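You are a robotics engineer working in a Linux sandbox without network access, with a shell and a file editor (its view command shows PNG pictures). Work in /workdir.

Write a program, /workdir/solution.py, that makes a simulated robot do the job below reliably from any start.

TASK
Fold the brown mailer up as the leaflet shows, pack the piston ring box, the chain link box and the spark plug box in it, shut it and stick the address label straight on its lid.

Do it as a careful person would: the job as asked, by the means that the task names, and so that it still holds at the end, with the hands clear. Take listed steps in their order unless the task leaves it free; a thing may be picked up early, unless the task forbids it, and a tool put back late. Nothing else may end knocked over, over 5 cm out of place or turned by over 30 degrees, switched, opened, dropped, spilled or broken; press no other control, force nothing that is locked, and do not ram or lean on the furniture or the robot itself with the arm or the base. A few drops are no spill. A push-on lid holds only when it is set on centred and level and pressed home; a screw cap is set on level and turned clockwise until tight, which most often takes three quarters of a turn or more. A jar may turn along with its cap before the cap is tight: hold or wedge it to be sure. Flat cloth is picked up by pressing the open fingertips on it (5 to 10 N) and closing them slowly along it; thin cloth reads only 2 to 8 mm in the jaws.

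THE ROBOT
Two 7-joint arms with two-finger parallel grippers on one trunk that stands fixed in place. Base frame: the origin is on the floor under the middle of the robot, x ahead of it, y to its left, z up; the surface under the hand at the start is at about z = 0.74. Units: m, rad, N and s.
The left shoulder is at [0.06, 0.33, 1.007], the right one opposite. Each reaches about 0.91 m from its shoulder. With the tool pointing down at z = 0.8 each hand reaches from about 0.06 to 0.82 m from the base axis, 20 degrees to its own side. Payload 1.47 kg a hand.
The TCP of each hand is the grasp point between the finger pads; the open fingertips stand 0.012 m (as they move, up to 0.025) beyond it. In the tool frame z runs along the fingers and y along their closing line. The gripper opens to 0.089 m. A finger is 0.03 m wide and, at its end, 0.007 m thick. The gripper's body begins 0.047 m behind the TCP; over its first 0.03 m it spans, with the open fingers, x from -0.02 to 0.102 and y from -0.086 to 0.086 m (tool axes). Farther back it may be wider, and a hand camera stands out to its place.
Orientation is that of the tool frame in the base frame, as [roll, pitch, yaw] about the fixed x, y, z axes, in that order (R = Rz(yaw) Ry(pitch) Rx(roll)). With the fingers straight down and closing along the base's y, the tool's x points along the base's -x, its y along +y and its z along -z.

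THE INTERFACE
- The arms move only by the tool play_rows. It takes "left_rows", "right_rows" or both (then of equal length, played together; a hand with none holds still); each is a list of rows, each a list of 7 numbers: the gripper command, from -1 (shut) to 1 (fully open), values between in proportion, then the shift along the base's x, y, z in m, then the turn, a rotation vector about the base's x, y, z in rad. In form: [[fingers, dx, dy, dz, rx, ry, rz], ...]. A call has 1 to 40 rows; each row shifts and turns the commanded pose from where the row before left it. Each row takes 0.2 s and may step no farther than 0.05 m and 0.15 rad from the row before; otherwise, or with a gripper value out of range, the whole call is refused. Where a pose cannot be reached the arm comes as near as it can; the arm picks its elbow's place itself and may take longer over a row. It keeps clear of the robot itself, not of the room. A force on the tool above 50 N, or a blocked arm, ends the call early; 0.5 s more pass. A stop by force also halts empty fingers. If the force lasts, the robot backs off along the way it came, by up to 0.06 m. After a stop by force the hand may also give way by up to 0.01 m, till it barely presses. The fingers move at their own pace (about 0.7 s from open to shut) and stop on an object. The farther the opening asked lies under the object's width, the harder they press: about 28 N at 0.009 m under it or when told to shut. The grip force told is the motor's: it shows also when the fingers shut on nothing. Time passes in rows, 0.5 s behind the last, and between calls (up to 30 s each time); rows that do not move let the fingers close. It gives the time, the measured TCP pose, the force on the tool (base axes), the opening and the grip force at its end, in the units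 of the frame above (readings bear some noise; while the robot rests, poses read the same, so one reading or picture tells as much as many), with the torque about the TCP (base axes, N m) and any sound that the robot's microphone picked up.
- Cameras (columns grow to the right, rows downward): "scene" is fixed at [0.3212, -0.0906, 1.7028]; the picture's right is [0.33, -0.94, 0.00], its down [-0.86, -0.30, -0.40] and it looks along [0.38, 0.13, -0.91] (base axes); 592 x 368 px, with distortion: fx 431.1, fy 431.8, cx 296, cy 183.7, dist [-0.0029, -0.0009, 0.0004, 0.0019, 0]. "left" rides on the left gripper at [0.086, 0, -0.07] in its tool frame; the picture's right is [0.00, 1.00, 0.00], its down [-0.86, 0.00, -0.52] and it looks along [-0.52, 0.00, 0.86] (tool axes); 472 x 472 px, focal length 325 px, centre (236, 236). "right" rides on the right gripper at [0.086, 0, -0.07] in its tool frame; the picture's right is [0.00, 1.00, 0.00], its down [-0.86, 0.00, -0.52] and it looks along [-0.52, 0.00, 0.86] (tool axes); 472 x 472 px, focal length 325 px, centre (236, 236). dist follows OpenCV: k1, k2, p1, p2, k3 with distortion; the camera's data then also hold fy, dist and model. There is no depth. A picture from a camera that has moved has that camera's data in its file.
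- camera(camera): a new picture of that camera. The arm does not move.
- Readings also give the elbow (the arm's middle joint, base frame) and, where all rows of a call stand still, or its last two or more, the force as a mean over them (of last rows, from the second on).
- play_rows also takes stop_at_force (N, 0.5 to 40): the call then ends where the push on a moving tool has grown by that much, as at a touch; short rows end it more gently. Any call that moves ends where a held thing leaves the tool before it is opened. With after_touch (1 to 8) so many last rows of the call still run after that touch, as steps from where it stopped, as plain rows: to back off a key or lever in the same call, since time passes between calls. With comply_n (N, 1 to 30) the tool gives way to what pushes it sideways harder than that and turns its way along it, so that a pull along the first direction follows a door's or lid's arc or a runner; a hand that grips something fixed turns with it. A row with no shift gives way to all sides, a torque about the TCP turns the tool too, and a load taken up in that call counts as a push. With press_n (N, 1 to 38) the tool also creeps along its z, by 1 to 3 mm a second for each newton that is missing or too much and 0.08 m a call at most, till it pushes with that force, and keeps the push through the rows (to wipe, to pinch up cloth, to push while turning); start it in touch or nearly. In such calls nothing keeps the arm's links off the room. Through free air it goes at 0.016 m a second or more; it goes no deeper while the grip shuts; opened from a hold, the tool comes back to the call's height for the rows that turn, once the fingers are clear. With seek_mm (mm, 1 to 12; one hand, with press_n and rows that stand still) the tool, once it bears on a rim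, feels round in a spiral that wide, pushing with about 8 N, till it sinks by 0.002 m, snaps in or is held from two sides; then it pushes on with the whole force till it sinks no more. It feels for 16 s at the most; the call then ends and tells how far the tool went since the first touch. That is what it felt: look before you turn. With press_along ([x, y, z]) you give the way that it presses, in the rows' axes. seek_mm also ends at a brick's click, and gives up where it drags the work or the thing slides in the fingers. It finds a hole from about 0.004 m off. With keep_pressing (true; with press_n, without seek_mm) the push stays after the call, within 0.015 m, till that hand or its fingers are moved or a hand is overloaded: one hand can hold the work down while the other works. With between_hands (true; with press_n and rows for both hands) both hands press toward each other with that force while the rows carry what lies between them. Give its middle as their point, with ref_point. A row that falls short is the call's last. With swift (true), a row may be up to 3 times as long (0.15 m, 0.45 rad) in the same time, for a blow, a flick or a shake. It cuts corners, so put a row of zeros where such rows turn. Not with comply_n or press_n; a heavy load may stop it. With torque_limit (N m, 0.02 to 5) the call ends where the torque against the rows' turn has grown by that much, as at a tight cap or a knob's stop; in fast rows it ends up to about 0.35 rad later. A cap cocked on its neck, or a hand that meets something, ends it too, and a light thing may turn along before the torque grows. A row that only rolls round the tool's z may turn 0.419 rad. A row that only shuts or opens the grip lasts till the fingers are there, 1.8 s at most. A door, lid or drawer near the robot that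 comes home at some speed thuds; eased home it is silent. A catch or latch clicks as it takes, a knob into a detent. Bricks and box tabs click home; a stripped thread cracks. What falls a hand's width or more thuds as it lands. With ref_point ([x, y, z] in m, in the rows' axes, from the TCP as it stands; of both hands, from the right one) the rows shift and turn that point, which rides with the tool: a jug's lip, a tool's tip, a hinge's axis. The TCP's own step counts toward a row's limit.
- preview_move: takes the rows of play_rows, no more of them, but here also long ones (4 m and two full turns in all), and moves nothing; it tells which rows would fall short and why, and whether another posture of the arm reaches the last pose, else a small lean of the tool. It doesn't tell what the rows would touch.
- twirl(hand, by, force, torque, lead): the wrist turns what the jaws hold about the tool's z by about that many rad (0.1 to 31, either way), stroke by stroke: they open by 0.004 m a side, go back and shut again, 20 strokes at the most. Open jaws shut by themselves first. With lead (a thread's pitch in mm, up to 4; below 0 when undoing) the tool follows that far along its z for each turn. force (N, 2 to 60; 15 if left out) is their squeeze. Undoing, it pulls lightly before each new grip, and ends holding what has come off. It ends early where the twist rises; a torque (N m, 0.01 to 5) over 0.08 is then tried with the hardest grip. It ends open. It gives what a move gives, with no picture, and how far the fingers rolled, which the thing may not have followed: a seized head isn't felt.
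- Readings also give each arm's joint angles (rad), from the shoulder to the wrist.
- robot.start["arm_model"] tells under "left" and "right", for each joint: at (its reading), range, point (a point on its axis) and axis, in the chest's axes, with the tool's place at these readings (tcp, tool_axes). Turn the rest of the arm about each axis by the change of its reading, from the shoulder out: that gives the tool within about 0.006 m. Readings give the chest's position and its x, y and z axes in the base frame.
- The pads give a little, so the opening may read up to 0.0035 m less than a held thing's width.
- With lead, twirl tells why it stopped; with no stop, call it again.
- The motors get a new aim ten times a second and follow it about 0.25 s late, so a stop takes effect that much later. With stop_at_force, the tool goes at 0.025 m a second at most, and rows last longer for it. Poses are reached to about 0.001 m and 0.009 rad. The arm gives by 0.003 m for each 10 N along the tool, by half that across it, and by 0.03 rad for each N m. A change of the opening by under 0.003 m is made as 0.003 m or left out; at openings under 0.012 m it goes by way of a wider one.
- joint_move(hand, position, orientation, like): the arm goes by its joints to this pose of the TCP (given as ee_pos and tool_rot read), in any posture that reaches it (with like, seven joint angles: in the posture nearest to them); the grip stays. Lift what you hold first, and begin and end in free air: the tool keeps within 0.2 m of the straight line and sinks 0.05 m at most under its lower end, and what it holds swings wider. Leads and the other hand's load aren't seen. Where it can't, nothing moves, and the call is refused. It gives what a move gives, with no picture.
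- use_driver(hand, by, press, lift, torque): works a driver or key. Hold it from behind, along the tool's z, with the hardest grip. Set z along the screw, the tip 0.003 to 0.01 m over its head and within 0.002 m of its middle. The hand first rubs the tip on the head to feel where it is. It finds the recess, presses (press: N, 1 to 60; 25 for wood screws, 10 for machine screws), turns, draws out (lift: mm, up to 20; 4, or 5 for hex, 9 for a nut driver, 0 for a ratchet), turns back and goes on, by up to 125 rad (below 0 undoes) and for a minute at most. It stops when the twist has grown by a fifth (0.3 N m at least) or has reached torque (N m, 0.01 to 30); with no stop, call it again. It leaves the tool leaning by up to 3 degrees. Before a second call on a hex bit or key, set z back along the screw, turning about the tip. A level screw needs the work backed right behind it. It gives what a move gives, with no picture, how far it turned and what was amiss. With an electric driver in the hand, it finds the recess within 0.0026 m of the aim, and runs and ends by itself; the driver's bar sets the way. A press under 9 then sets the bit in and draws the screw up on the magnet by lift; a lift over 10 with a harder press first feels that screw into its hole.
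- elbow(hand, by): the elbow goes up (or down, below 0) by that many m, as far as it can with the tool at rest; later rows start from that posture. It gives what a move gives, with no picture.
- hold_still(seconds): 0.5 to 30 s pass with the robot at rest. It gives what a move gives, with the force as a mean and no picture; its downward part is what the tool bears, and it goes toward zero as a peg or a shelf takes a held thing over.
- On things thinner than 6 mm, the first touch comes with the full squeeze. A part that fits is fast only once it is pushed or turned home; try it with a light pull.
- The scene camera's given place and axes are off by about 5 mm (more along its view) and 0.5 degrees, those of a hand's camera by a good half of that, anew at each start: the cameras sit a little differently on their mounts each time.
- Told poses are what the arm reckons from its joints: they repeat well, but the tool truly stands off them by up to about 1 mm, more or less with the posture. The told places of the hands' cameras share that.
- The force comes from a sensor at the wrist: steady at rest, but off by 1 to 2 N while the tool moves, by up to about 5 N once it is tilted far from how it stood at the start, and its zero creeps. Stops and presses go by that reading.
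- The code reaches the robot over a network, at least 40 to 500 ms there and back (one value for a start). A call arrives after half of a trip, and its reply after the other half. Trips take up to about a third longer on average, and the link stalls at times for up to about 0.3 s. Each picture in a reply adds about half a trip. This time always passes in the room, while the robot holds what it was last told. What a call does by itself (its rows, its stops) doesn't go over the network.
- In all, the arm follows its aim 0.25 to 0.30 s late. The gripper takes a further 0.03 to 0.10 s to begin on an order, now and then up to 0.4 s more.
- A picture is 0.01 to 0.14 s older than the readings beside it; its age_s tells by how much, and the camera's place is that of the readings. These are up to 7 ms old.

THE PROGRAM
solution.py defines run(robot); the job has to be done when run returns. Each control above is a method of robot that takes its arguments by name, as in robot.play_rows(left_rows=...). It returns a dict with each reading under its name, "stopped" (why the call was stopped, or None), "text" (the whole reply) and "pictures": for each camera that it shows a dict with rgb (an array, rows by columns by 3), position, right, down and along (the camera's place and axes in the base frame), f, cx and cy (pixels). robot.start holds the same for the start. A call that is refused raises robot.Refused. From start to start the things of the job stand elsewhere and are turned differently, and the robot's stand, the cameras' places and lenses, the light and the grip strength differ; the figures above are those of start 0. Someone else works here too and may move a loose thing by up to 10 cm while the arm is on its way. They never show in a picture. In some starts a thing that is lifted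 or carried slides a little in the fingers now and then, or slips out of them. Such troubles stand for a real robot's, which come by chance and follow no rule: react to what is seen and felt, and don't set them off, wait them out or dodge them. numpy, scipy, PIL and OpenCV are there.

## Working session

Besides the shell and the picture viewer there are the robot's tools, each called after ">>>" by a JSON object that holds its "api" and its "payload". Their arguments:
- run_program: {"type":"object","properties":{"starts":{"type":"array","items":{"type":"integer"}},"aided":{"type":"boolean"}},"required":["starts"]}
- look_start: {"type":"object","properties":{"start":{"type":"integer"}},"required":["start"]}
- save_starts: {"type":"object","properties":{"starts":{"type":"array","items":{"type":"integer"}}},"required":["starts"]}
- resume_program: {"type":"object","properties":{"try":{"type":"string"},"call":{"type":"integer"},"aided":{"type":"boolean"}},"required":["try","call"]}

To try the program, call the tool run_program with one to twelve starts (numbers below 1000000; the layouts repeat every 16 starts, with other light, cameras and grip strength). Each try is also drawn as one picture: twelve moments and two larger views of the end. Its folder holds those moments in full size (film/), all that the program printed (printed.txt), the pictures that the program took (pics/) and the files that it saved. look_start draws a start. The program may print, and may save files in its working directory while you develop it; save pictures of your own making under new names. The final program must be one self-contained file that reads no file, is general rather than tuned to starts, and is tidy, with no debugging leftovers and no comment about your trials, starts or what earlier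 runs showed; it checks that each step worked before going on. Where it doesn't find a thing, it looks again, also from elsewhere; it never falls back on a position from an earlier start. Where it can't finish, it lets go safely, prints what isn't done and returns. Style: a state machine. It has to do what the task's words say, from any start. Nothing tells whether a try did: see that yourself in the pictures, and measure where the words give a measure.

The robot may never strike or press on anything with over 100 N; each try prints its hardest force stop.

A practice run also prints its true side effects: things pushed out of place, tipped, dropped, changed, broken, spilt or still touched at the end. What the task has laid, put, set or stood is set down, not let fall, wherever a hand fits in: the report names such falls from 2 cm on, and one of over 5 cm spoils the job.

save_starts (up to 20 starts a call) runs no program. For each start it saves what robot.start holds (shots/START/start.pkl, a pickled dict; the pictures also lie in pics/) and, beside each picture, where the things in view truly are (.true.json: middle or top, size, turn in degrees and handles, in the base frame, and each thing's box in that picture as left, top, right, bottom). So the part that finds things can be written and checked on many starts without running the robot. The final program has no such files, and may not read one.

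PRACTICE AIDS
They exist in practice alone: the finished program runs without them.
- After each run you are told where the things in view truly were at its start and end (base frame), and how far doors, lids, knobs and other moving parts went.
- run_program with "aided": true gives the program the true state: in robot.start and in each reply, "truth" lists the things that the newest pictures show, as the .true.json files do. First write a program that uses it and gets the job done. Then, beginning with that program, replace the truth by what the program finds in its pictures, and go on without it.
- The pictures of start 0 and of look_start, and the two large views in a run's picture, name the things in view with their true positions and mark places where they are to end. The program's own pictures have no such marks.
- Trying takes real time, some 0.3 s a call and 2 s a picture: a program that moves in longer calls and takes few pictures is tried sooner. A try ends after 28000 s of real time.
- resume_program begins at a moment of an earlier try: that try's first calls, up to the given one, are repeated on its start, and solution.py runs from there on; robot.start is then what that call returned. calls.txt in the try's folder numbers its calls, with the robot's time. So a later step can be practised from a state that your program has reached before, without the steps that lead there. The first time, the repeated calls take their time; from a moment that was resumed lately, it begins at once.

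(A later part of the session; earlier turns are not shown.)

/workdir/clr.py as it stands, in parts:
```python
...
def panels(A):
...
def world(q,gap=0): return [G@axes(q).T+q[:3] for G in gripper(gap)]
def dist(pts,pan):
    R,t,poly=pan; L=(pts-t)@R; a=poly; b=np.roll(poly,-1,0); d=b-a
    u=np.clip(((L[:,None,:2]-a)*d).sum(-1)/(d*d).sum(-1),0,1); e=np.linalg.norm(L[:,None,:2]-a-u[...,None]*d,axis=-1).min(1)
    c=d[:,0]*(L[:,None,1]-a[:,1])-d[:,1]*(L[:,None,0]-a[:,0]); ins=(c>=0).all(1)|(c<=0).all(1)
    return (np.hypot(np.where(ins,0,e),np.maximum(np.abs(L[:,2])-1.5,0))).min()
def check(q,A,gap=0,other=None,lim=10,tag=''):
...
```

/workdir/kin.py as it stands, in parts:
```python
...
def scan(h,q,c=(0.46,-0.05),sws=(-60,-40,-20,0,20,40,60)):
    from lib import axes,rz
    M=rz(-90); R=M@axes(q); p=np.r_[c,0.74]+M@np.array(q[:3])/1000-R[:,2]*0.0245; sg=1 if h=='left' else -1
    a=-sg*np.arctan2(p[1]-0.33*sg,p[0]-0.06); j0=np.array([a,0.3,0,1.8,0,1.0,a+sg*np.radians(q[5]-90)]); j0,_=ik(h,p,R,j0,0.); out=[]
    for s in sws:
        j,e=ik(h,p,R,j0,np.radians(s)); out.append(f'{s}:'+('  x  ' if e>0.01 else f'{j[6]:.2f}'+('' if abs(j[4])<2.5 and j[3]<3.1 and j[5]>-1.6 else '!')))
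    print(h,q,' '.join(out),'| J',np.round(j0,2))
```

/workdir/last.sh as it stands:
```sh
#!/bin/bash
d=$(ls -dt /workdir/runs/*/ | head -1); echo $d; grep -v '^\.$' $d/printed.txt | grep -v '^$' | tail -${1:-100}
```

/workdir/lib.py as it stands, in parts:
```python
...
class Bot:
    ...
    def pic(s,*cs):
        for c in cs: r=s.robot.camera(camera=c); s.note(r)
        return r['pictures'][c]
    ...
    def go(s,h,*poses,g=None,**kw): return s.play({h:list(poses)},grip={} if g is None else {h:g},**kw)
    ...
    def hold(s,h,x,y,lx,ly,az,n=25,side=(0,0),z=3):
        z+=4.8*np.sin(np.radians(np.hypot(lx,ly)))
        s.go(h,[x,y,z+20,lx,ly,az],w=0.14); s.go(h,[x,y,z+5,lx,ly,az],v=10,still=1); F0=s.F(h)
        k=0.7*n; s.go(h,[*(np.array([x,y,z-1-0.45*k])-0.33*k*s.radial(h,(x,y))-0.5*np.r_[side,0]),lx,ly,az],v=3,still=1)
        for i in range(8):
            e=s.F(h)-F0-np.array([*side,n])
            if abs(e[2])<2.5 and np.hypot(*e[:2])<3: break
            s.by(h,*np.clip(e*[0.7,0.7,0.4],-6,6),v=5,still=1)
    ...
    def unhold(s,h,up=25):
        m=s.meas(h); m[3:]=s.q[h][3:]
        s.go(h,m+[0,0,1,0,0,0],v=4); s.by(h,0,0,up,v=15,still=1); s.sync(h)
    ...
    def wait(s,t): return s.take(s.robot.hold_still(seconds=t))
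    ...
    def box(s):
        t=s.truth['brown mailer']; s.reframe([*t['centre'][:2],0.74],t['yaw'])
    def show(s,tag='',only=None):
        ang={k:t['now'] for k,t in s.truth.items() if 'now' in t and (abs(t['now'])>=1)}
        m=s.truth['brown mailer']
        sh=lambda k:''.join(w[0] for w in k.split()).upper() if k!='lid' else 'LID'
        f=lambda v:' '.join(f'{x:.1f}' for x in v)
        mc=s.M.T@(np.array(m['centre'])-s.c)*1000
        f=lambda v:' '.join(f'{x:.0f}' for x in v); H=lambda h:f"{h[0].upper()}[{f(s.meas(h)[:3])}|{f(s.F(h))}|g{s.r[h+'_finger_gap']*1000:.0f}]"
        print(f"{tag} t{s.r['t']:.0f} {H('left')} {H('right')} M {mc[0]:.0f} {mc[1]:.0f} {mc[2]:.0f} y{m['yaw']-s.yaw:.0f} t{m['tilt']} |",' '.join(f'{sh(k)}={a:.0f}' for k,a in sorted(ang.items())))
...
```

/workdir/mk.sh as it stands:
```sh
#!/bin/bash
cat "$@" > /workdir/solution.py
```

```bash
cd /workdir && cat clr.py && cat kin.py && cat geo.py && ls runs | tail -8 && cat runs/043*/calls.txt | tail -30
```

```text
import numpy as np, cv2
from lib import axes, short, rx, ry, rz
P={'base':[(-89.5,-54),(89.5,-54),(89.5,54),(-89.5,54)],
 'fw':[(-87.5,-54),(87.5,-54),(87.5,-115),(-87.5,-115)],'bw':[(-87.5,54),(87.5,54),(87.5,117.2),(-87.5,117.2)],
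 'lid':[(-79.5,117.2),(79.5,117.2),(79.5,221.6),(-79.5,221.6)],'tuck':[(-74.5,221.6),(74.5,221.6),(74.5,260),(69,272),(56,277),(-56,277),(-69,272),(-74.5,260)],
 'fe':[(87.5,-56.5),(132.5,-56.5),(136,-60),(136,-98),(111.5,-112),(87.5,-113)],'be':[(87.5,57),(132.5,57),(136,60.5),(136,98),(111.5,112),(87.5,114)],
 'wg':[(79.5,120),(90,122),(105,131),(120,146),(132.5,164),(132.5,195),(79.5,214.5)],
 'ow':[(91,-55.5),(154,-55.5),(154,55.5),(91,55.5)],'wt':[(154,-51.5),(160.7,-51.5),(160.7,51.5),(154,51.5)],'iw':[(160.7,-51.5),(222,-48.5),(222,48.5),(160.7,51.5)]}
H={'fw':('base','x',-54,-1),'bw':('base','x',54,1),'lid':('bw','x',117.2,1),'tuck':('lid','x',221.6,1),'fe':('fw','y',87.5,-1),'be':('bw','y',87.5,-1),'wg':('lid','y',79.5,-1),'ow':('base','y',91,-1),'wt':('ow','y',154,-1),'iw':('wt','y',160.7,-1)}
def panels(A):
    out={}
    for s,pre in((1,'r'),(-1,'l')):
        T={'base':(np.eye(3),np.array([0,0,1.5]))}
        for k,(par,ax,at,sg) in H.items():
            a=A.get(pre+k,A.get(k,0))*sg; R=rx(a) if ax=='x' else ry(a); c=np.array([0,at,0.]) if ax=='x' else np.array([at,0,0.])
            R0,t0=T[par]; T[k]=(R0@R,R0@(c-R@c)+t0)
        for k,(R,t) in T.items():
            M=np.diag([s,1,1]); side=k in('fe','be','wg','ow','wt','iw')
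            if side or s==1: out[(pre if side else '')+k]=(M@R,M@t,np.array(P[k],np.float32))
    return out
def boxpts(x,y,h,step=4):
    g=[np.linspace(a,b,max(2,int(abs(b-a)/step)+2)) for a,b in(x,y,h)]
    G=np.stack(np.meshgrid(*g,indexing='ij'),-1); m=np.ones(G.shape[:3],bool); m[1:-1,1:-1,1:-1]=False; return G[m]
def gripper(gap=0):
    g=gap/2; s=short(gap); tip=[];rest=[]
    for sg in(1,-1):
        tip+=[boxpts((-15,15),(sg*g,sg*(g+4.8)),(s,s+2),2),boxpts((-15,15),(sg*g,sg*(g+7)),(s+2,s+12),3),boxpts((-15,15),(sg*g,sg*(g+13)),(s+12,s+36))]
        rest+=[boxpts((-15,15),(sg*(g+4),sg*(g+21)),(s+36,s+50)),boxpts((-15,15),(sg*(g+8),sg*(g+33)),(s+50,s+67)),boxpts((-20,20),(0,sg*(50+0.8*g)),(74+s*0.5,105))]
    rest+=[boxpts((-40,40),(-50,50),(102,175),6),boxpts((-55,-30),(-25,25),(110,165),6),boxpts((62,108),(-23,23),(76,125)),boxpts((30,70),(-15,15),(105,135),6),boxpts((-45,45),(-45,45),(175,300),10)]
    f=lambda L:np.vstack(L)*[1,1,-1]
    return f(tip),f(rest)
def world(q,gap=0): return [G@axes(q).T+q[:3] for G in gripper(gap)]
def dist(pts,pan):
    R,t,poly=pan; L=(pts-t)@R; a=poly; b=np.roll(poly,-1,0); d=b-a
    u=np.clip(((L[:,None,:2]-a)*d).sum(-1)/(d*d).sum(-1),0,1); e=np.linalg.norm(L[:,None,:2]-a-u[...,None]*d,axis=-1).min(1)
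    c=d[:,0]*(L[:,None,1]-a[:,1])-d[:,1]*(L[:,None,0]-a[:,0]); ins=(c>=0).all(1)|(c<=0).all(1)
    return (np.hypot(np.where(ins,0,e),np.maximum(np.abs(L[:,2])-1.5,0))).min()
def check(q,A,gap=0,other=None,lim=10,tag=''):
    q=np.array(q,float); tip,rest=world(q,gap); pn=panels(A); o=[]
    for k,p in pn.items():
        a,b=dist(tip,p),dist(rest,p)
        if a<lim: o.append(f'tip-{k} {a:.0f}')
        if b<lim: o.append(f'BODY-{k} {b:.0f}')
    if rest[:,2].min()<lim: o.append(f'BODY-table {rest[:,2].min():.0f}')
    if tip[:,2].min()<2: o.append(f'tip-table {tip[:,2].min():.0f}')
    if other is not None:
        from scipy.spatial import cKDTree
        d=cKDTree(np.vstack(world(np.array(other[0],float),other[1]))).query(np.vstack([tip,rest]))[0].min()
        if d<20: o.append(f'HAND {d:.0f}')
    print(tag,np.round(q).astype(int).tolist(),'; '.join(o))
def touch(q,A,key,lo,hi,gap=0,name=None):
    """smallest angle of hinge key from hi downward at which the panel meets the finger"""
    tip,rest=world(np.array(q,float),gap); pts=np.vstack([tip,rest])
    for a in np.arange(hi,lo,-1.):
        if dist(pts,panels({**A,key:a})[name or key])<0.6: return a
import numpy as np, pickle
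from scipy.spatial.transform import Rotation as Rot
MODEL=pickle.load(open('/workdir/shots/13/start.pkl','rb'))['arm_model']; CH=np.array([0,0,1.007])
def fk(h,j,m=MODEL):
    m=m[h]; R=np.eye(3); t=np.zeros(3); P=[];A=[]
    for p,a,d in zip(np.array(m['point']),np.array(m['axis']),np.array(j)-m['at']):
        P.append(R@p+t); A.append(R@a); r=Rot.from_rotvec(a/np.linalg.norm(a)*d).as_matrix(); t=t+R@(p-r@p); R=R@r
    return R@m['tcp']+t+CH,R@np.array(m['tool_axes']).T,np.array(P)+CH,np.array(A)
def jac(h,j,m=MODEL):
    p,R,P,A=fk(h,j,m); return np.vstack([np.cross(A,p-P).T,A.T])
from scipy.optimize import least_squares
def ik(h,p,R,j0,sw=None):
    rg=np.array(MODEL[h]['range']); sh=np.array(MODEL[h]['point'][0])+CH
    def res(j):
        q,Q,P,A=fk(h,j); r=np.r_[(q-p)*5,Rot.from_matrix(Q@R.T).as_rotvec()]
        return np.r_[r,0.5*(swivel(P)-sw)] if sw is not None else r
    o=least_squares(res,np.clip(j0,rg[:,0]-2,rg[:,1]+2),method='trf',max_nfev=40); return o.x,np.linalg.norm(o.fun)
def swivel(P):
    u=P[5]-P[0]; u/=np.linalg.norm(u); e=P[3]-P[0]; up=np.array([0,0,1.]); up-=up@u*u; up/=np.linalg.norm(up); return np.arctan2(e@np.cross(up,u),e@up)
def scan(h,q,c=(0.46,-0.05),sws=(-60,-40,-20,0,20,40,60)):
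    from lib import axes,rz
    M=rz(-90); R=M@axes(q); p=np.r_[c,0.74]+M@np.array(q[:3])/1000-R[:,2]*0.0245; sg=1 if h=='left' else -1
    a=-sg*np.arctan2(p[1]-0.33*sg,p[0]-0.06); j0=np.array([a,0.3,0,1.8,0,1.0,a+sg*np.radians(q[5]-90)]); j0,_=ik(h,p,R,j0,0.); out=[]
    for s in sws:
        j,e=ik(h,p,R,j0,np.radians(s)); out.append(f'{s}:'+('  x  ' if e>0.01 else f'{j[6]:.2f}'+('' if abs(j[4])<2.5 and j[3]<3.1 and j[5]>-1.6 else '!')))
    print(h,q,' '.join(out),'| J',np.round(j0,2))
import numpy as np, cv2, json, pickle
def project(cam,P):
    d=np.asarray(P,float)-np.array(cam['position'])
    z=d@np.array(cam['along']); x=(d@np.array(cam['right']))/z; y=(d@np.array(cam['down']))/z
    if cam.get('dist') is not None:
        k1,k2,p1,p2,k3=cam['dist']; r2=x*x+y*y; s=1+r2*(k1+r2*(k2+r2*k3))
        x,y=x*s+2*p1*x*y+p2*(r2+2*x*x), y*s+p1*(r2+2*y*y)+2*p2*x*y
    return np.stack([cam['f']*x+cam['cx'],cam.get('fy',cam['f'])*y+cam['cy']],-1),z
def load(path):
    cam=json.load(open(path.replace('.png','.json'))); cam['rgb']=cv2.imread(path)[:,:,::-1].copy(); return cam
def ortho(cam,o,u,v,nu,nv,step):
    a,b=np.meshgrid(np.arange(nu)*step,np.arange(nv)*step)
    P=np.array(o)+a[...,None]*np.array(u)+b[...,None]*np.array(v)
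    uv,z=project(cam,P); uv[z<=0]=-1
    uv=(uv-0.5).astype(np.float32)
    return cv2.remap(cam['rgb'],uv[...,0],uv[...,1],cv2.INTER_CUBIC)
036_start13
037_start13
038_start13
039_start13
040_start13
041_start13
042_start13
043_start13
26 70.0 s play_rows
27 72.0 s play_rows
28 73.2 s play_rows
29 74.4 s play_rows
30 75.5 s play_rows
31 77.0 s play_rows
32 78.2 s play_rows
33 80.6 s play_rows
34 82.3 s play_rows
35 84.5 s play_rows
36 86.9 s play_rows
37 89.6 s play_rows
38 92.2 s play_rows
39 94.7 s play_rows
40 97.3 s play_rows
41 100.4 s play_rows
42 103.5 s play_rows
43 107.9 s play_rows
44 116.1 s play_rows
45 117.3 s play_rows
46 118.5 s play_rows
47 119.7 s play_rows
48 120.8 s play_rows
49 121.8 s play_rows
50 123.0 s play_rows
51 123.9 s play_rows
52 132.7 s hold_still
53 136.6 s play_rows
54 139.4 s play_rows
55 139.6 s camera
```

View /workdir/runs/043_start13/film.png

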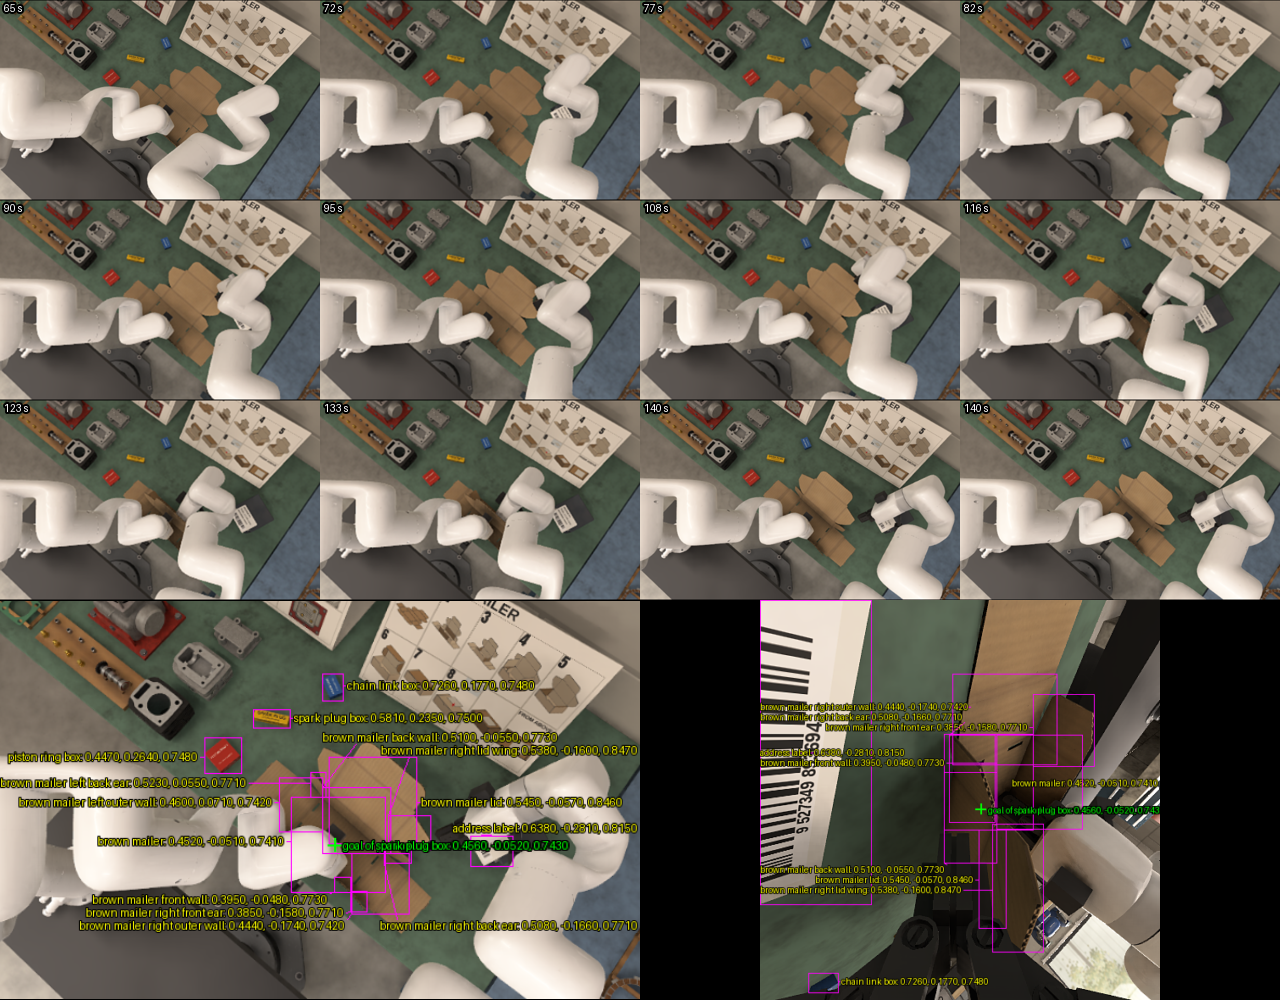

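```bash
cd /workdir && ./last.sh 40; ls runs/043*/ runs/043*/film runs/043*/pics; cat shots/13/pics/000_scene.true.json | head -c 5000; nproc; free -g
```

```text
/workdir/runs/043_start13/
hold t76 L[-1 -27 4|0 -0 20|g0] R[110 235 100|-0 0 0|g0] M 0 0 1 y0 t0 | FW=85 LFE=-8 RFE=-8
pry 0:8.0 5:5.7 12:5.9 20:5.4 30:4.8 40:4.6 50:5.9 60:0.4 t97 L[-1 -28 4|-1 -1 22|g0] R[97 141 133|0 0 0|g0] M 0 0 1 y-1 t0 | BW=11 FW=85 LFE=-8 LID=13 RFE=-8
rel t100 L[-1 -28 4|-1 -2 22|g0] R[105 284 131|-0 0 0|g0] M 0 0 1 y-1 t0 | BW=11 FW=85 LFE=-8 LID=13 RFE=-8
eng t104 L[-1 -28 4|-1 -1 21|g0] R[35 294 5|0 -0 0|g0] M 0 0 1 y-1 t0 | BW=11 FW=85 LFE=-8 LID=-2 RFE=-8
40 t108 L[-1 -28 4|-1 -2 22|g0] R[35 240 111|1 3 1|g0] M 0 0 1 y-1 t0 | BW=34 FW=85 LFE=-8 LID=8 RFE=-8 TF=2
p t116 L[-1 -28 4|-1 -1 22|g0] R[30 52 51|1 2 1|g0] M 0 0 1 y-1 t0 | BW=97 FW=85 LFE=-8 LID=5 RFE=-8 TF=1
tr t117 L[-1 -28 4|-1 -1 22|g0] R[30 45 49|1 3 0|g0] M 0 -1 2 y-1 t0 | BW=104 FW=85 LFE=-8 LID=4 RFE=-8 TF=1
tr t118 L[-1 -28 4|-1 -2 22|g0] R[30 38 47|0 6 2|g0] M 0 -1 1 y-1 t0 | BW=112 FW=85 LFE=-8 LID=-8 RFE=-8 TF=1
tr t120 L[-1 -28 4|-1 -2 22|g0] R[30 31 44|1 9 5|g0] M 0 -1 1 y-1 t0 | BW=120 FW=85 LFE=-8 LID=-21 RFE=-8 TF=1
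   close 7 [ -1 -28   4  -1  -9 -90] [29 15 31  0 35  0]
tr t121 L[-1 -28 5|-1 -2 22|g0] R[30 21 36|1 8 8|g0] M 0 -1 1 y-1 t0 | BW=135 FW=85 LFE=-8 LID=-46 RFE=-8 TF=1
tr t122 L[-1 -28 5|-2 -3 22|g0] R[30 19 34|1 10 15|g0] M 0 -1 1 y-1 t0 | BW=137 FW=85 LBE=-4 LFE=-8 LID=-50 RBE=-4 RFE=-8 TF=1
tr t123 L[-1 -28 5|-2 -4 23|g0] R[30 17 31|3 12 24|g0] M 0 -1 1 y-1 t0 | BW=142 FW=85 LBE=-4 LFE=-8 LID=-56 RBE=-13 RFE=-8 TF=1
   close 7 [ -1 -28   5  -1 -10 -90] [30  2 11  0 35  0]
tr t124 L[-1 -28 5|-2 -5 23|g0] R[30 16 29|2 14 28|g0] M 0 -1 1 y-1 t0 | BW=145 FW=85 LBE=-4 LFE=-8 LID=-59 RBE=-21 RFE=-8 TF=1
rel t137 L[-1 -28 4|-1 -2 21|g0] R[30 75 44|-1 -0 -0|g0] M 0 -1 1 y-1 t0 | BW=92 FW=85 LBE=-4 LFE=-8 LID=-29 RBE=-14 RFE=-8 TF=1
away t139 L[-1 -28 4|-1 -2 22|g0] R[149 129 90|-0 -1 -0|g0] M 0 -1 1 y-1 t0 | BW=83 FW=85 LBE=-14 LFE=-8 LID=-29 RBE=-14 RFE=-8 TF=1
runs/043_start13/:
calls.txt
film
film.png
pics
printed.txt
solution.py

runs/043_start13/film:
00_65s.png
01_72s.png
02_77s.png
03_82s.png
04_90s.png
05_95s.png
06_108s.png
07_116s.png
08_123s.png
09_133s.png
10_140s.png
11_140s.png

runs/043_start13/pics:
078_scene.json
078_scene.png
{"time_s": 0.0, "things": [{"name": "brown mailer", "centre": [0.459, -0.053, 0.741], "size": [0.181, 0.108, 0.003], "yaw": -94.0, "tilt": 0, "foot_top_z": [0.74, 0.743], "box": [268, 179, 351, 267]}, {"name": "piston ring box", "centre": [0.447, 0.264, 0.748], "size": [0.056, 0.056, 0.016], "yaw": -10.0, "tilt": 0, "foot_top_z": [0.74, 0.756], "box": [189, 126, 223, 159]}, {"name": "brown mailer inside", "top": [0.463, -0.053, 0.743], "size": [0.137, 0.081], "yaw": -94.0}, {"name": "chain link box", "centre": [0.726, 0.177, 0.748], "size": [0.05, 0.032, 0.016], "yaw": 61.0, "tilt": 0, "foot_top_z": [0.74, 0.756], "box": [298, 67, 317,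 92]}, {"name": "spark plug box", "centre": [0.581, 0.235, 0.75], "size": [0.078, 0.02, 0.02], "yaw": -64.0, "tilt": 0, "foot_top_z": [0.74, 0.76], "box": [234, 100, 268, 117]}, {"name": "address label", "centre": [0.638, -0.281, 0.815], "size": [0.09, 0.07, 0.0], "yaw": -114.0, "tilt": 0, "foot_top_z": [0.815, 0.816], "box": [426, 193, 476, 245]}, {"name": "brown mailer right outer wall", "centre": [0.45, -0.175, 0.741], "moves": "turns", "axis": [-1.0, 0.07, 0.0], "pivot": [0.452, -0.144, 0.741], "now": -0.0, "shut_open": [90.0, 0.0], "box": [327, 253, 354, 287]}, {"name": "brown mailer right wall top", "centre": [0.447, -0.21, 0.741], "moves": "turns", "axis": [-1.0, 0.07, 0.0], "pivot": [0.448, -0.207, 0.741], "now": 0.0, "shut_open": [90.0, 0.0]}, {"name": "brown mailer right front ear", "centre": [0.367, -0.158, 0.741], "handles": [[0.369, -0.176, 0.741]], "moves": "turns", "axis": [-1.0, 0.07, 0.0], "pivot": [0.366, -0.134, 0.741], "now": -0.0, "shut_open": [90.0, 0.0], "box": [308, 267, 340, 297]}, {"name": "brown mailer right inner wall", "centre": [0.445, -0.244, 0.741], "handles": [[0.443, -0.267, 0.741]], "moves": "turns", "axis": [-1.0, 0.07, 0.0], "pivot": [0.447, -0.213, 0.741], "now": 0.0, "shut_open": [90.0, 0.0]}, {"name": "brown mailer right back ear", "centre": [0.535, -0.17, 0.741], "handles": [[0.529, -0.188, 0.741]], "moves": "turns", "axis": [-1.0, 0.07, 0.0], "pivot": [0.538, -0.147, 0.741], "now": 0.0, "shut_open": [90.0, 0.0], "box": [368, 211, 378, 219]}, {"name": "brown mailer front wall", "centre": [0.374, -0.047, 0.741], "moves": "turns", "axis": [0.07, 1.0, 0.0], "pivot": [0.405, -0.049, 0.741], "now": 0.0, "shut_open": [90.0, 0.0], "box": [250, 214, 326, 287]}, {"name": "brown mailer left inner wall", "centre": [0.473, 0.138, 0.741], "handles":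 [[0.475, 0.161, 0.741]], "moves": "turns", "axis": [1.0, -0.07, 0.0], "pivot": [0.471, 0.107, 0.741], "now": 0.0, "shut_open": [90.0, 0.0], "box": [230, 145, 278, 191]}, {"name": "new cylinder barrel", "centre": [0.44, 0.428, 0.778], "size": [0.11, 0.092, 0.076], "yaw": -90.0, "tilt": 0, "foot_top_z": [0.74, 0.816], "box": [142, 92, 180, 128]}, {"name": "brown mailer back wall", "centre": [0.544, -0.059, 0.741], "moves": "turns", "axis": [-0.07, -1.0, 0.0], "pivot": [0.513, -0.057, 0.741], "now": -0.0, "shut_open": [90.0, 0.0], "box": [302, 161, 376, 225]}, {"name": "brown mailer left wall top", "centre": [0.47, 0.104, 0.741], "moves": "turns", "axis": [1.0, -0.07, 0.0], "pivot": [0.47, 0.1, 0.741], "now": 0.0, "shut_open": [90.0, 0.0], "box": [248, 161, 280, 193]}]}2
               total        used        free      shared  buff/cache   available
Mem:               3           0           3           0           0           3
Swap:              0           0           0
```

```bash
cd /workdir && cat > tmp/ear.py <<'E'
import sys; sys.path.insert(0,'/workdir')
from clr import *
import kin
A=dict(fw=85,bw=83,lid=-29,fe=-8,be=-14)
H=([-40,-5,4,-25,0,180],0)
check(H[0],A,tag='holder')
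def first(q,A,key,name):
    tip,rest=world(np.array(q,float)); pts=np.vstack([tip,rest])
    for a in np.arange(175,-30,-1.):
        p=panels({**A,key:a})[name]
        if dist(pts,p)<0.6:
            R,t,poly=p; L=(pts-t)@R; ok=np.array([cv2.pointPolygonTest(poly,(float(x),float(y)),True)>-1 for x,y in L[:,:2]])&(np.abs(L[:,2])<2.2)
            return a,np.round(pts[ok].mean(0)) if ok.any() else None
for q in [[190,95,60,40,0,180],[124,95,22,45,0,180],[122,60,20,45,0,180],[124,35,18,40,0,180],[120,18,16,35,0,180],[104,14,14,30,0,180],[84,14,14,25,-8,180],[66,20,14,22,-12,180],[62,26,14,22,-12,180]]:
    r=first(q,A,'rbe','rbe'); check(q,{**A,'rbe':r[0]+2 if r else -14},other=H,tag=str(r))
A['rbe']=88
for q in [[124,-92,16,25,0,180],[122,-60,16,25,0,180],[124,-35,16,25,0,180],[120,-20,16,25,0,180],[104,-18,14,25,0,180],[84,-18,14,25,6,180],[66,-20,14,22,12,180],[62,-26,14,22,12,180]]:
    r=first(q,A,'rfe','rfe'); check(q,{**A,'rfe':r[0]+2 if r else -14},other=H,tag=str(r))
kin.scan('right',[124,95,22,45,0,180]); kin.scan('right',[60,0,60,25,0,270]); kin.scan('right',[60,0,60,25,0,90])
E
python3 tmp/ear.py
```

```text
holder [-40, -5, 4, -25, 0, 180] tip-base 0; BODY-fw 3; BODY-lfe 4; tip-table -2
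None [190, 95, 60, 40, 0, 180] 
(np.float64(-27.0), array([130.,  82.,  38.])) [124, 95, 22, 45, 0, 180] tip-rbe 1; BODY-rwg 0
(np.float64(23.0), array([120.,  47.,  39.])) [122, 60, 20, 45, 0, 180] tip-rbe 2; BODY-rbe 10; tip-row 6
(np.float64(51.0), array([114.,  28.,  29.])) [124, 35, 18, 40, 0, 180] tip-rbe 2; tip-row 5
(np.float64(67.0), array([108.,  13.,  25.])) [120, 18, 16, 35, 0, 180] tip-rbe 2; tip-row 4
(np.float64(88.0), array([91., 13., 22.])) [104, 14, 14, 30, 0, 180] tip-rbe 2; tip-row 4
(np.float64(117.0), array([71., 19., 22.])) [84, 14, 14, 25, -8, 180] tip-base 7; tip-rbe 2; tip-row 4
(np.float64(141.0), array([53., 26., 23.])) [66, 20, 14, 22, -12, 180] tip-base 4; tip-rbe 2; BODY-rbe 8
(np.float64(150.0), array([51., 34., 28.])) [62, 26, 14, 22, -12, 180] tip-base 4; tip-rbe 2; BODY-rbe 6
(np.float64(-24.0), array([131., -79.,  41.])) [124, -92, 16, 25, 0, 180] tip-rfe 2; BODY-rfe 5
(np.float64(24.0), array([114., -47.,  35.])) [122, -60, 16, 25, 0, 180] tip-rfe 1; BODY-rfe 3; tip-row 7
(np.float64(53.0), array([113., -25.,  29.])) [124, -35, 16, 25, 0, 180] tip-rfe 2; tip-row 7
(np.float64(67.0), array([107., -14.,  23.])) [120, -20, 16, 25, 0, 180] tip-rfe 2; tip-row 7
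(np.float64(88.0), array([ 91., -18.,  21.])) [104, -18, 14, 25, 0, 180] tip-rfe 1; tip-row 5
(np.float64(120.0), array([ 71., -23.,  22.])) [84, -18, 14, 25, 6, 180] tip-base 7; tip-rfe 1; BODY-rfe 10; BODY-rbe 4; tip-row 4
(np.float64(141.0), array([ 55., -28.,  28.])) [66, -20, 14, 22, 12, 180] tip-base 4; tip-rfe 2; BODY-rfe 7; BODY-rbe 0
(np.float64(151.0), array([ 53., -36.,  33.])) [62, -26, 14, 22, 12, 180] tip-base 4; BODY-fw 10; tip-rfe 2; BODY-rfe 5; BODY-rbe 0
right [124, 95, 22, 45, 0, 180] -60:-1.36 -40:-1.81 -20:-2.19 0:-2.39 20:-2.48 40:-2.52 60:-2.50 | J [ 0.01  0.51 -0.    2.04  1.07  0.94 -2.39]
right [60, 0, 60, 25, 0, 270] -60:-2.16 -40:-2.45 -20:-2.99 0:-3.43 20:-3.64 40:-3.74 60:-3.77 | J [ 0.36  0.13  0.    2.4   0.78  0.59 -3.43]
right [60, 0, 60, 25, 0, 90] -60:0.98 -40:0.69 -20:0.15 0:-0.29 20:-0.50 40:-0.60 60:-0.63 | J [ 0.36  0.13  0.    2.4   0.78  0.59 -0.29]
```

```bash
cd /workdir && cat >> steps.py <<'E'
def mir(q,s): q=np.array(q,float); return q if s>0 else np.array([-q[0],q[1],q[2],-q[3],q[4],180-q[5]])
def ears(b,s):
    h,o=('right','left') if s>0 else ('left','right'); M=lambda *L:[mir(q,s) for q in L]
    b.go(h,*M([190,98,60,40,0,180],[132,98,24,45,0,180]),v=20)
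    b.go(h,*M([126,60,22,45,0,180],[124,35,19,40,0,180],[120,18,17,35,0,180],[104,14,15,30,0,180]),v=8); b.show('e90')
    b.go(h,*M([84,14,14,22,-10,180],[66,20,14,15,-15,180],[61,27,14,12,-16,180]),v=6); b.wait(8); b.show('be')
    b.go(h,*M([66,16,14,15,-12,180],[84,8,14,20,-5,180],[110,5,16,20,0,180],[135,0,20,20,0,180]),v=10); b.show('rel')
    b.go(h,*M([165,-30,25,20,0,180],[165,-98,25,20,0,180],[124,-98,16,25,0,180]),v=20)
    b.go(h,*M([122,-60,16,25,0,180],[124,-35,16,25,0,180],[120,-20,16,25,0,180],[104,-18,14,22,0,180]),v=8); b.show('e90')
    b.go(h,*M([84,-18,14,14,8,180],[66,-21,14,8,15,180],[61,-27,14,8,16,180]),v=6); b.wait(8); b.show('fe')
    b.go(h,*M([66,-17,14,8,12,180],[80,-14,14,10,3,180],[105,-14,16,15,0,180],[135,-10,20,15,0,180]),v=10); b.show('rel')
E
cat > e.py <<'E'
def run(robot):
    b=Bot(robot); b.box()
    b.go('right',[230,100,150,10,10,0],v=30)
    b.unhold('left',30); b.box()
    b.go('right',[260,60,170,0,0,0],[260,60,170,0,0,180],v=30,w=0.14)
    b.hold('left',-35,-3,-20,0,-90,22); b.show('hold')
    ears(b,1); b.pic('right','scene')
E
./mk.sh lib.py steps.py e.py
```

```text
(no output)
```

>>> {"api": "resume_program", "payload": {"try": "043_start13", "call": 55, "aided": true}}

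```text
start 13: the program crashed; ended at 167 s after 12 calls; force stops 0; side effects: parcel is still touched; parcel right back ear is still touched; parcel right dust is still touched; picture: runs/044_start13/film.png
truly, at the start (base frame, m): brown mailer middle [0.459, -0.053, 0.741], turned -94.0 degrees; piston ring box middle [0.447, 0.264, 0.748], turned -10.0 degrees; brown mailer inside top [0.463, -0.053, 0.743], turned -94.0 degrees; chain link box middle [0.726, 0.177, 0.748], turned 61.0 degrees; spark plug box middle [0.581, 0.235, 0.75], turned -64.0 degrees; address label middle [0.638, -0.281, 0.815], turned -114.0 degrees; brown mailer right outer wall middle [0.45, -0.175, 0.741], turned to -0.0 degrees (shut 90.0, open 0.0); brown mailer right wall top middle [0.447, -0.21, 0.741], turned to 0.0 degrees (shut 90.0, open 0.0); brown mailer right front ear middle [0.367, -0.158, 0.741], turned to -0.0 degrees (shut 90.0, open 0.0); brown mailer right inner wall middle [0.445, -0.244, 0.741], turned to 0.0 degrees (shut 90.0, open 0.0); brown mailer right back ear middle [0.535, -0.17, 0.741], turned to 0.0 degrees (shut 90.0, open 0.0); brown mailer front wall middle [0.374, -0.047, 0.741], turned to 0.0 degrees (shut 90.0, open 0.0); brown mailer left inner wall middle [0.473, 0.138, 0.741], turned to 0.0 degrees (shut 90.0, open 0.0); new cylinder barrel middle [0.44, 0.428, 0.778], turned -90.0 degrees; brown mailer back wall middle [0.544, -0.059, 0.741], turned to -0.0 degrees (shut 90.0, open 0.0); brown mailer left wall top middle [0.47, 0.104, 0.741], turned to 0.0 degrees (shut 90.0, open 0.0)
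truly, at the end (base frame, m): brown mailer middle [0.449, -0.049, 0.741], turned -95.0 degrees; piston ring box middle [0.447, 0.264, 0.748], turned -10.0 degrees; brown mailer inside top [0.453, -0.05, 0.743], turned -95.0 degrees; chain link box middle [0.726, 0.177, 0.748], turned 61.0 degrees; spark plug box middle [0.581, 0.235, 0.75], turned -64.0 degrees; address label middle [0.638, -0.281, 0.815], turned -114.0 degrees; brown mailer right back ear middle [0.469, -0.142, 0.771], turned to 82.4 degrees (shut 90.0, open 0.0); brown mailer right outer wall middle [0.437, -0.171, 0.742], turned to 0.0 degrees (shut 90.0, open 0.0); brown mailer right wall top middle [0.434, -0.206, 0.742], turned to 0.3 degrees (shut 90.0, open 0.0); brown mailer front wall middle [0.392, -0.044, 0.773], turned to 84.8 degrees (shut 90.0, open 0.0); brown mailer back wall middle [0.501, -0.054, 0.773], turned to 92.4 degrees (shut 90.0, open 0.0); brown mailer right front ear middle [0.378, -0.154, 0.771], turned to -8.0 degrees (shut 90.0, open 0.0); brown mailer left outer wall middle [0.46, 0.072, 0.742], turned to 0.1 degrees (shut 90.0, open 0.0); brown mailer right inner wall middle [0.43, -0.24, 0.742], turned to 0.1 degrees (shut 90.0, open 0.0); brown mailer left front ear middle [0.399, 0.067, 0.771], turned to -8.0 degrees (shut 90.0, open 0.0); brown mailer left back ear middle [0.517, 0.055, 0.772], turned to -13.8 degrees (shut 90.0, open 0.0)
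truly, parts that move: brown mailer right outer wall turns from 90 (shut) to 0 (open) degrees: -0 at the start, -0 to 0.2 on the way, 0 at the end; brown mailer right wall top turns from 90 (shut) to 0 (open) degrees: 0 at the start, 0 to 0.3 on the way, 0.3 at the end; brown mailer right front ear turns from 90 (shut) to 0 (open) degrees: -0 at the start, -8 to -0 on the way, -8 at the end; brown mailer right inner wall turns from 90 (shut) to 0 (open) degrees: 0 at the start, 0 to 0.1 on the way, 0.1 at the end; brown mailer right back ear turns from 90 (shut) to 0 (open) degrees: 0 at the start, -29.6 to 82.4 on the way, 82.4 at the end; brown mailer front wall turns from 90 (shut) to 0 (open) degrees: 0 at the start, 0 to 84.9 on the way, 84.8 at the end; brown mailer left inner wall turns from 90 (shut) to 0 (open) degrees: 0 at the start, 0 to 0 on the way, -0 at the end; brown mailer back wall turns from 90 (shut) to 0 (open) degrees: -0 at the start, -0 to 147.5 on the way, 92.4 at the end
hold t160 L[-36 -4 3|-2 -2 21|g0] R[261 60 170|0 0 -0|g0] M 0 0 1 y0 t0 | BW=82 FW=85 LBE=-14 LFE=-8 LID=-29 RBE=-14 RFE=-8
e90 t167 L[-36 -6 3|-3 -4 23|g0] R[106 15 14|4 -0 1|g0] M -1 -2 1 y-1 t0 | BW=92 FW=85 LBE=-14 LFE=-8 LID=-29 RBE=82 RFE=-8
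Traceback (most recent call last):
  File "solution.py", line 214, in run
    ears(b,1); b.pic('right','scene')
    ~~~~^^^^^
  File "solution.py", line 202, in ears
    b.go(h,*M([84,14,14,22,-10,180],[66,20,14,15,-15,180],[61,27,14,12,-16,180]),v=6); b.wait(8); b.show('be')
    ~~~~^^^^^^^^^^^^^^^^^^^^^^^^^^^^^^^^^^^^^^^^^^^^^^^^^^^^^^^^^^^^^^^^^^^^^^^^^^^^^
  File "solution.py", line 103, in go
    def go(s,h,*poses,g=None,**kw): return s.play({h:list(poses)},grip={} if g is None else {h:g},**kw)
                                           ~~~~~~^^^^^^^^^^^^^^^^^^^^^^^^^^^^^^^^^^^^^^^^^^^^^^^^^^^^^^
  File "solution.py", line 79, in play
    assert d>1,('hands meet',Q)
           ^^^
AssertionError: ('hands meet', {'left': (array([-35.6571,  -5.5694,   2.8418, -20.4327,  -0.3067, -90.2888]), 0.0), 'right': (array([ 61.,  27.,  14.,  12., -16., 180.]), np.float64(0.0))})
```

```bash
cd /workdir && cat > tmp/ear.py <<'E'
import sys; sys.path.insert(0,'/workdir')
from clr import *
import kin
A=dict(fw=85,bw=86,lid=-29,fe=-8,be=-14)
H=([-20,-3,4,-15,0,-90],0)
check(H[0],{**A,'lfe':88,'lbe':88},tag='holder')
def first(q,A,key,name):
    tip,rest=world(np.array(q,float)); pts=np.vstack([tip,rest])
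    for a in np.arange(175,-30,-1.):
        p=panels({**A,key:a})[name]
        if dist(pts,p)<0.6:
            R,t,poly=p; L=(pts-t)@R; ok=np.array([cv2.pointPolygonTest(poly,(float(x),float(y)),True)>-1 for x,y in L[:,:2]])&(np.abs(L[:,2])<2.2)
            return int(a),np.round(pts[ok].mean(0)) if ok.any() else None
for q in [[132,98,24,45,0,180],[126,60,22,42,0,180],[128,38,19,32,0,200],[122,22,16,24,0,225],[102,20,13,20,0,250],[84,20,12,18,-4,262],[66,20,12,15,-8,262],[60,24,12,15,-8,262]]:
    r=first(q,A,'rbe','rbe'); check(q,{**A,'rbe':r[0]+2 if r else -14},other=H,tag=str(r))
A['rbe']=88
for q in [[124,-92,13,0,0,262],[124,-60,13,0,0,262],[124,-35,13,5,0,262],[118,-22,13,10,0,262],[100,-20,13,12,0,262],[84,-20,12,14,4,262],[66,-20,12,14,8,262],[60,-24,12,12,8,262]]:
    r=first(q,A,'rfe','rfe'); check(q,{**A,'rfe':r[0]+2 if r else -14},other=H,tag=str(r))
E
python3 tmp/ear.py
```

```text
holder [-20, -3, 4, -15, 0, -90] tip-base 0; BODY-lfe 6; BODY-lbe 9
None [132, 98, 24, 45, 0, 180] BODY-rwg 1
(18, array([123.,  47.,  41.])) [126, 60, 22, 42, 0, 180] tip-rbe 1; BODY-rwg 8; tip-row 9
(45, array([118.,  27.,  26.])) [128, 38, 19, 32, 0, 200] tip-rbe 2; BODY-rwg 7; tip-row 8
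(64, array([109.,  15.,  22.])) [122, 22, 16, 24, 0, 225] tip-rbe 2; BODY-rwg 10; tip-row 7
(89, array([90., 10., 30.])) [102, 20, 13, 20, 0, 250] tip-rbe 2; BODY-rbe 4; BODY-rwg 10; tip-row 7
(121, array([78., 36., 28.])) [84, 20, 12, 18, -4, 262] tip-base 7; tip-rbe 1; BODY-rbe 2; tip-row 8
(146, array([61., 35., 23.])) [66, 20, 12, 15, -8, 262] tip-base 6; tip-rbe 1; BODY-rbe 4
(156, array([56., 39., 20.])) [60, 24, 12, 15, -8, 262] tip-base 6; BODY-fw 9; tip-rbe 1; BODY-rbe 5
(-23, array([130., -78.,  43.])) [124, -92, 13, 0, 0, 262] tip-rfe 2; BODY-rfe 3
(48, array([105., -42.,  58.])) [124, -60, 13, 0, 0, 262] BODY-fw 3; tip-rfe 9; BODY-rfe 1
(65, array([109., -17.,  50.])) [124, -35, 13, 5, 0, 262] tip-rfe 8; BODY-rfe 2; tip-row 9
(70, array([104., -19.,  52.])) [118, -22, 13, 10, 0, 262] tip-rfe 5; BODY-rfe 2; tip-row 9
(99, array([ 85., -32.,  53.])) [100, -20, 13, 12, 0, 262] tip-rfe 3; BODY-rfe 1; tip-row 9
(126, array([ 72., -32.,  28.])) [84, -20, 12, 14, 4, 262] tip-base 6; tip-rfe 2; BODY-rfe 3; tip-row 6
(146, array([ 59., -34.,  17.])) [66, -20, 12, 14, 8, 262] tip-base 5; tip-rfe 2; BODY-rfe 8; BODY-rbe 10
(156, array([ 53., -38.,  16.])) [60, -24, 12, 12, 8, 262] tip-base 6; tip-rfe 2; BODY-rfe 10; HAND 17
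```

```bash
cd /workdir && python3 - <<'E'
s=open('steps.py').read(); s=s[:s.index('def ears')]
s+='''def ears(b,s):
    h,o=('right','left') if s>0 else ('left','right'); M=lambda *L:[mir(q,s) for q in L]
    b.go(h,*M([190,96,60,45,0,180],[134,96,24,48,0,180]),v=20)
    b.go(h,*M([128,60,22,45,0,180],[130,38,19,35,0,200],[124,22,16,27,0,225],[102,20,13,22,0,250]),v=8); b.show('e90')
    b.go(h,*M([84,20,12,20,-4,262],[66,20,12,15,-8,262],[61,23,12,15,-8,262]),v=6); b.wait(8); b.show('be')
    b.go(h,*M([68,14,12,15,-8,262],[84,6,12,18,-4,262],[110,0,14,18,0,262],[135,-10,18,15,0,262]),v=10); b.show('rel')
    b.go(h,*M([170,-30,25,12,0,262],[170,-98,25,12,0,262],[126,-98,13,12,0,262]),v=20)
    b.go(h,*M([126,-60,13,12,0,262],[124,-35,13,14,0,262],[118,-22,13,16,0,262],[100,-20,13,18,0,262]),v=8); b.show('e90')
    b.go(h,*M([84,-20,12,16,4,262],[66,-20,12,14,8,262],[61,-23,12,12,8,262]),v=6); b.wait(8); b.show('fe')
    b.go(h,*M([68,-16,12,12,6,262],[84,-14,12,14,2,262],[110,-14,14,15,0,262],[135,-10,20,15,0,262]),v=10); b.show('rel')
'''
open('steps.py','w').write(s)
E
cat > e.py <<'E'
def run(robot):
    b=Bot(robot); b.box()
    b.go('right',[230,100,150,10,10,0],v=30)
    b.unhold('left',30); b.box()
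    b.go('right',[260,60,170,0,0,0],[260,60,170,0,0,180],v=30,w=0.14)
    b.hold('left',-20,-3,-15,0,-90,22); b.show('hold')
    ears(b,1); b.go('right',[200,0,120,10,0,200]); b.pic('right','scene')
E
./mk.sh lib.py steps.py e.py
```

```text
(no output)
```

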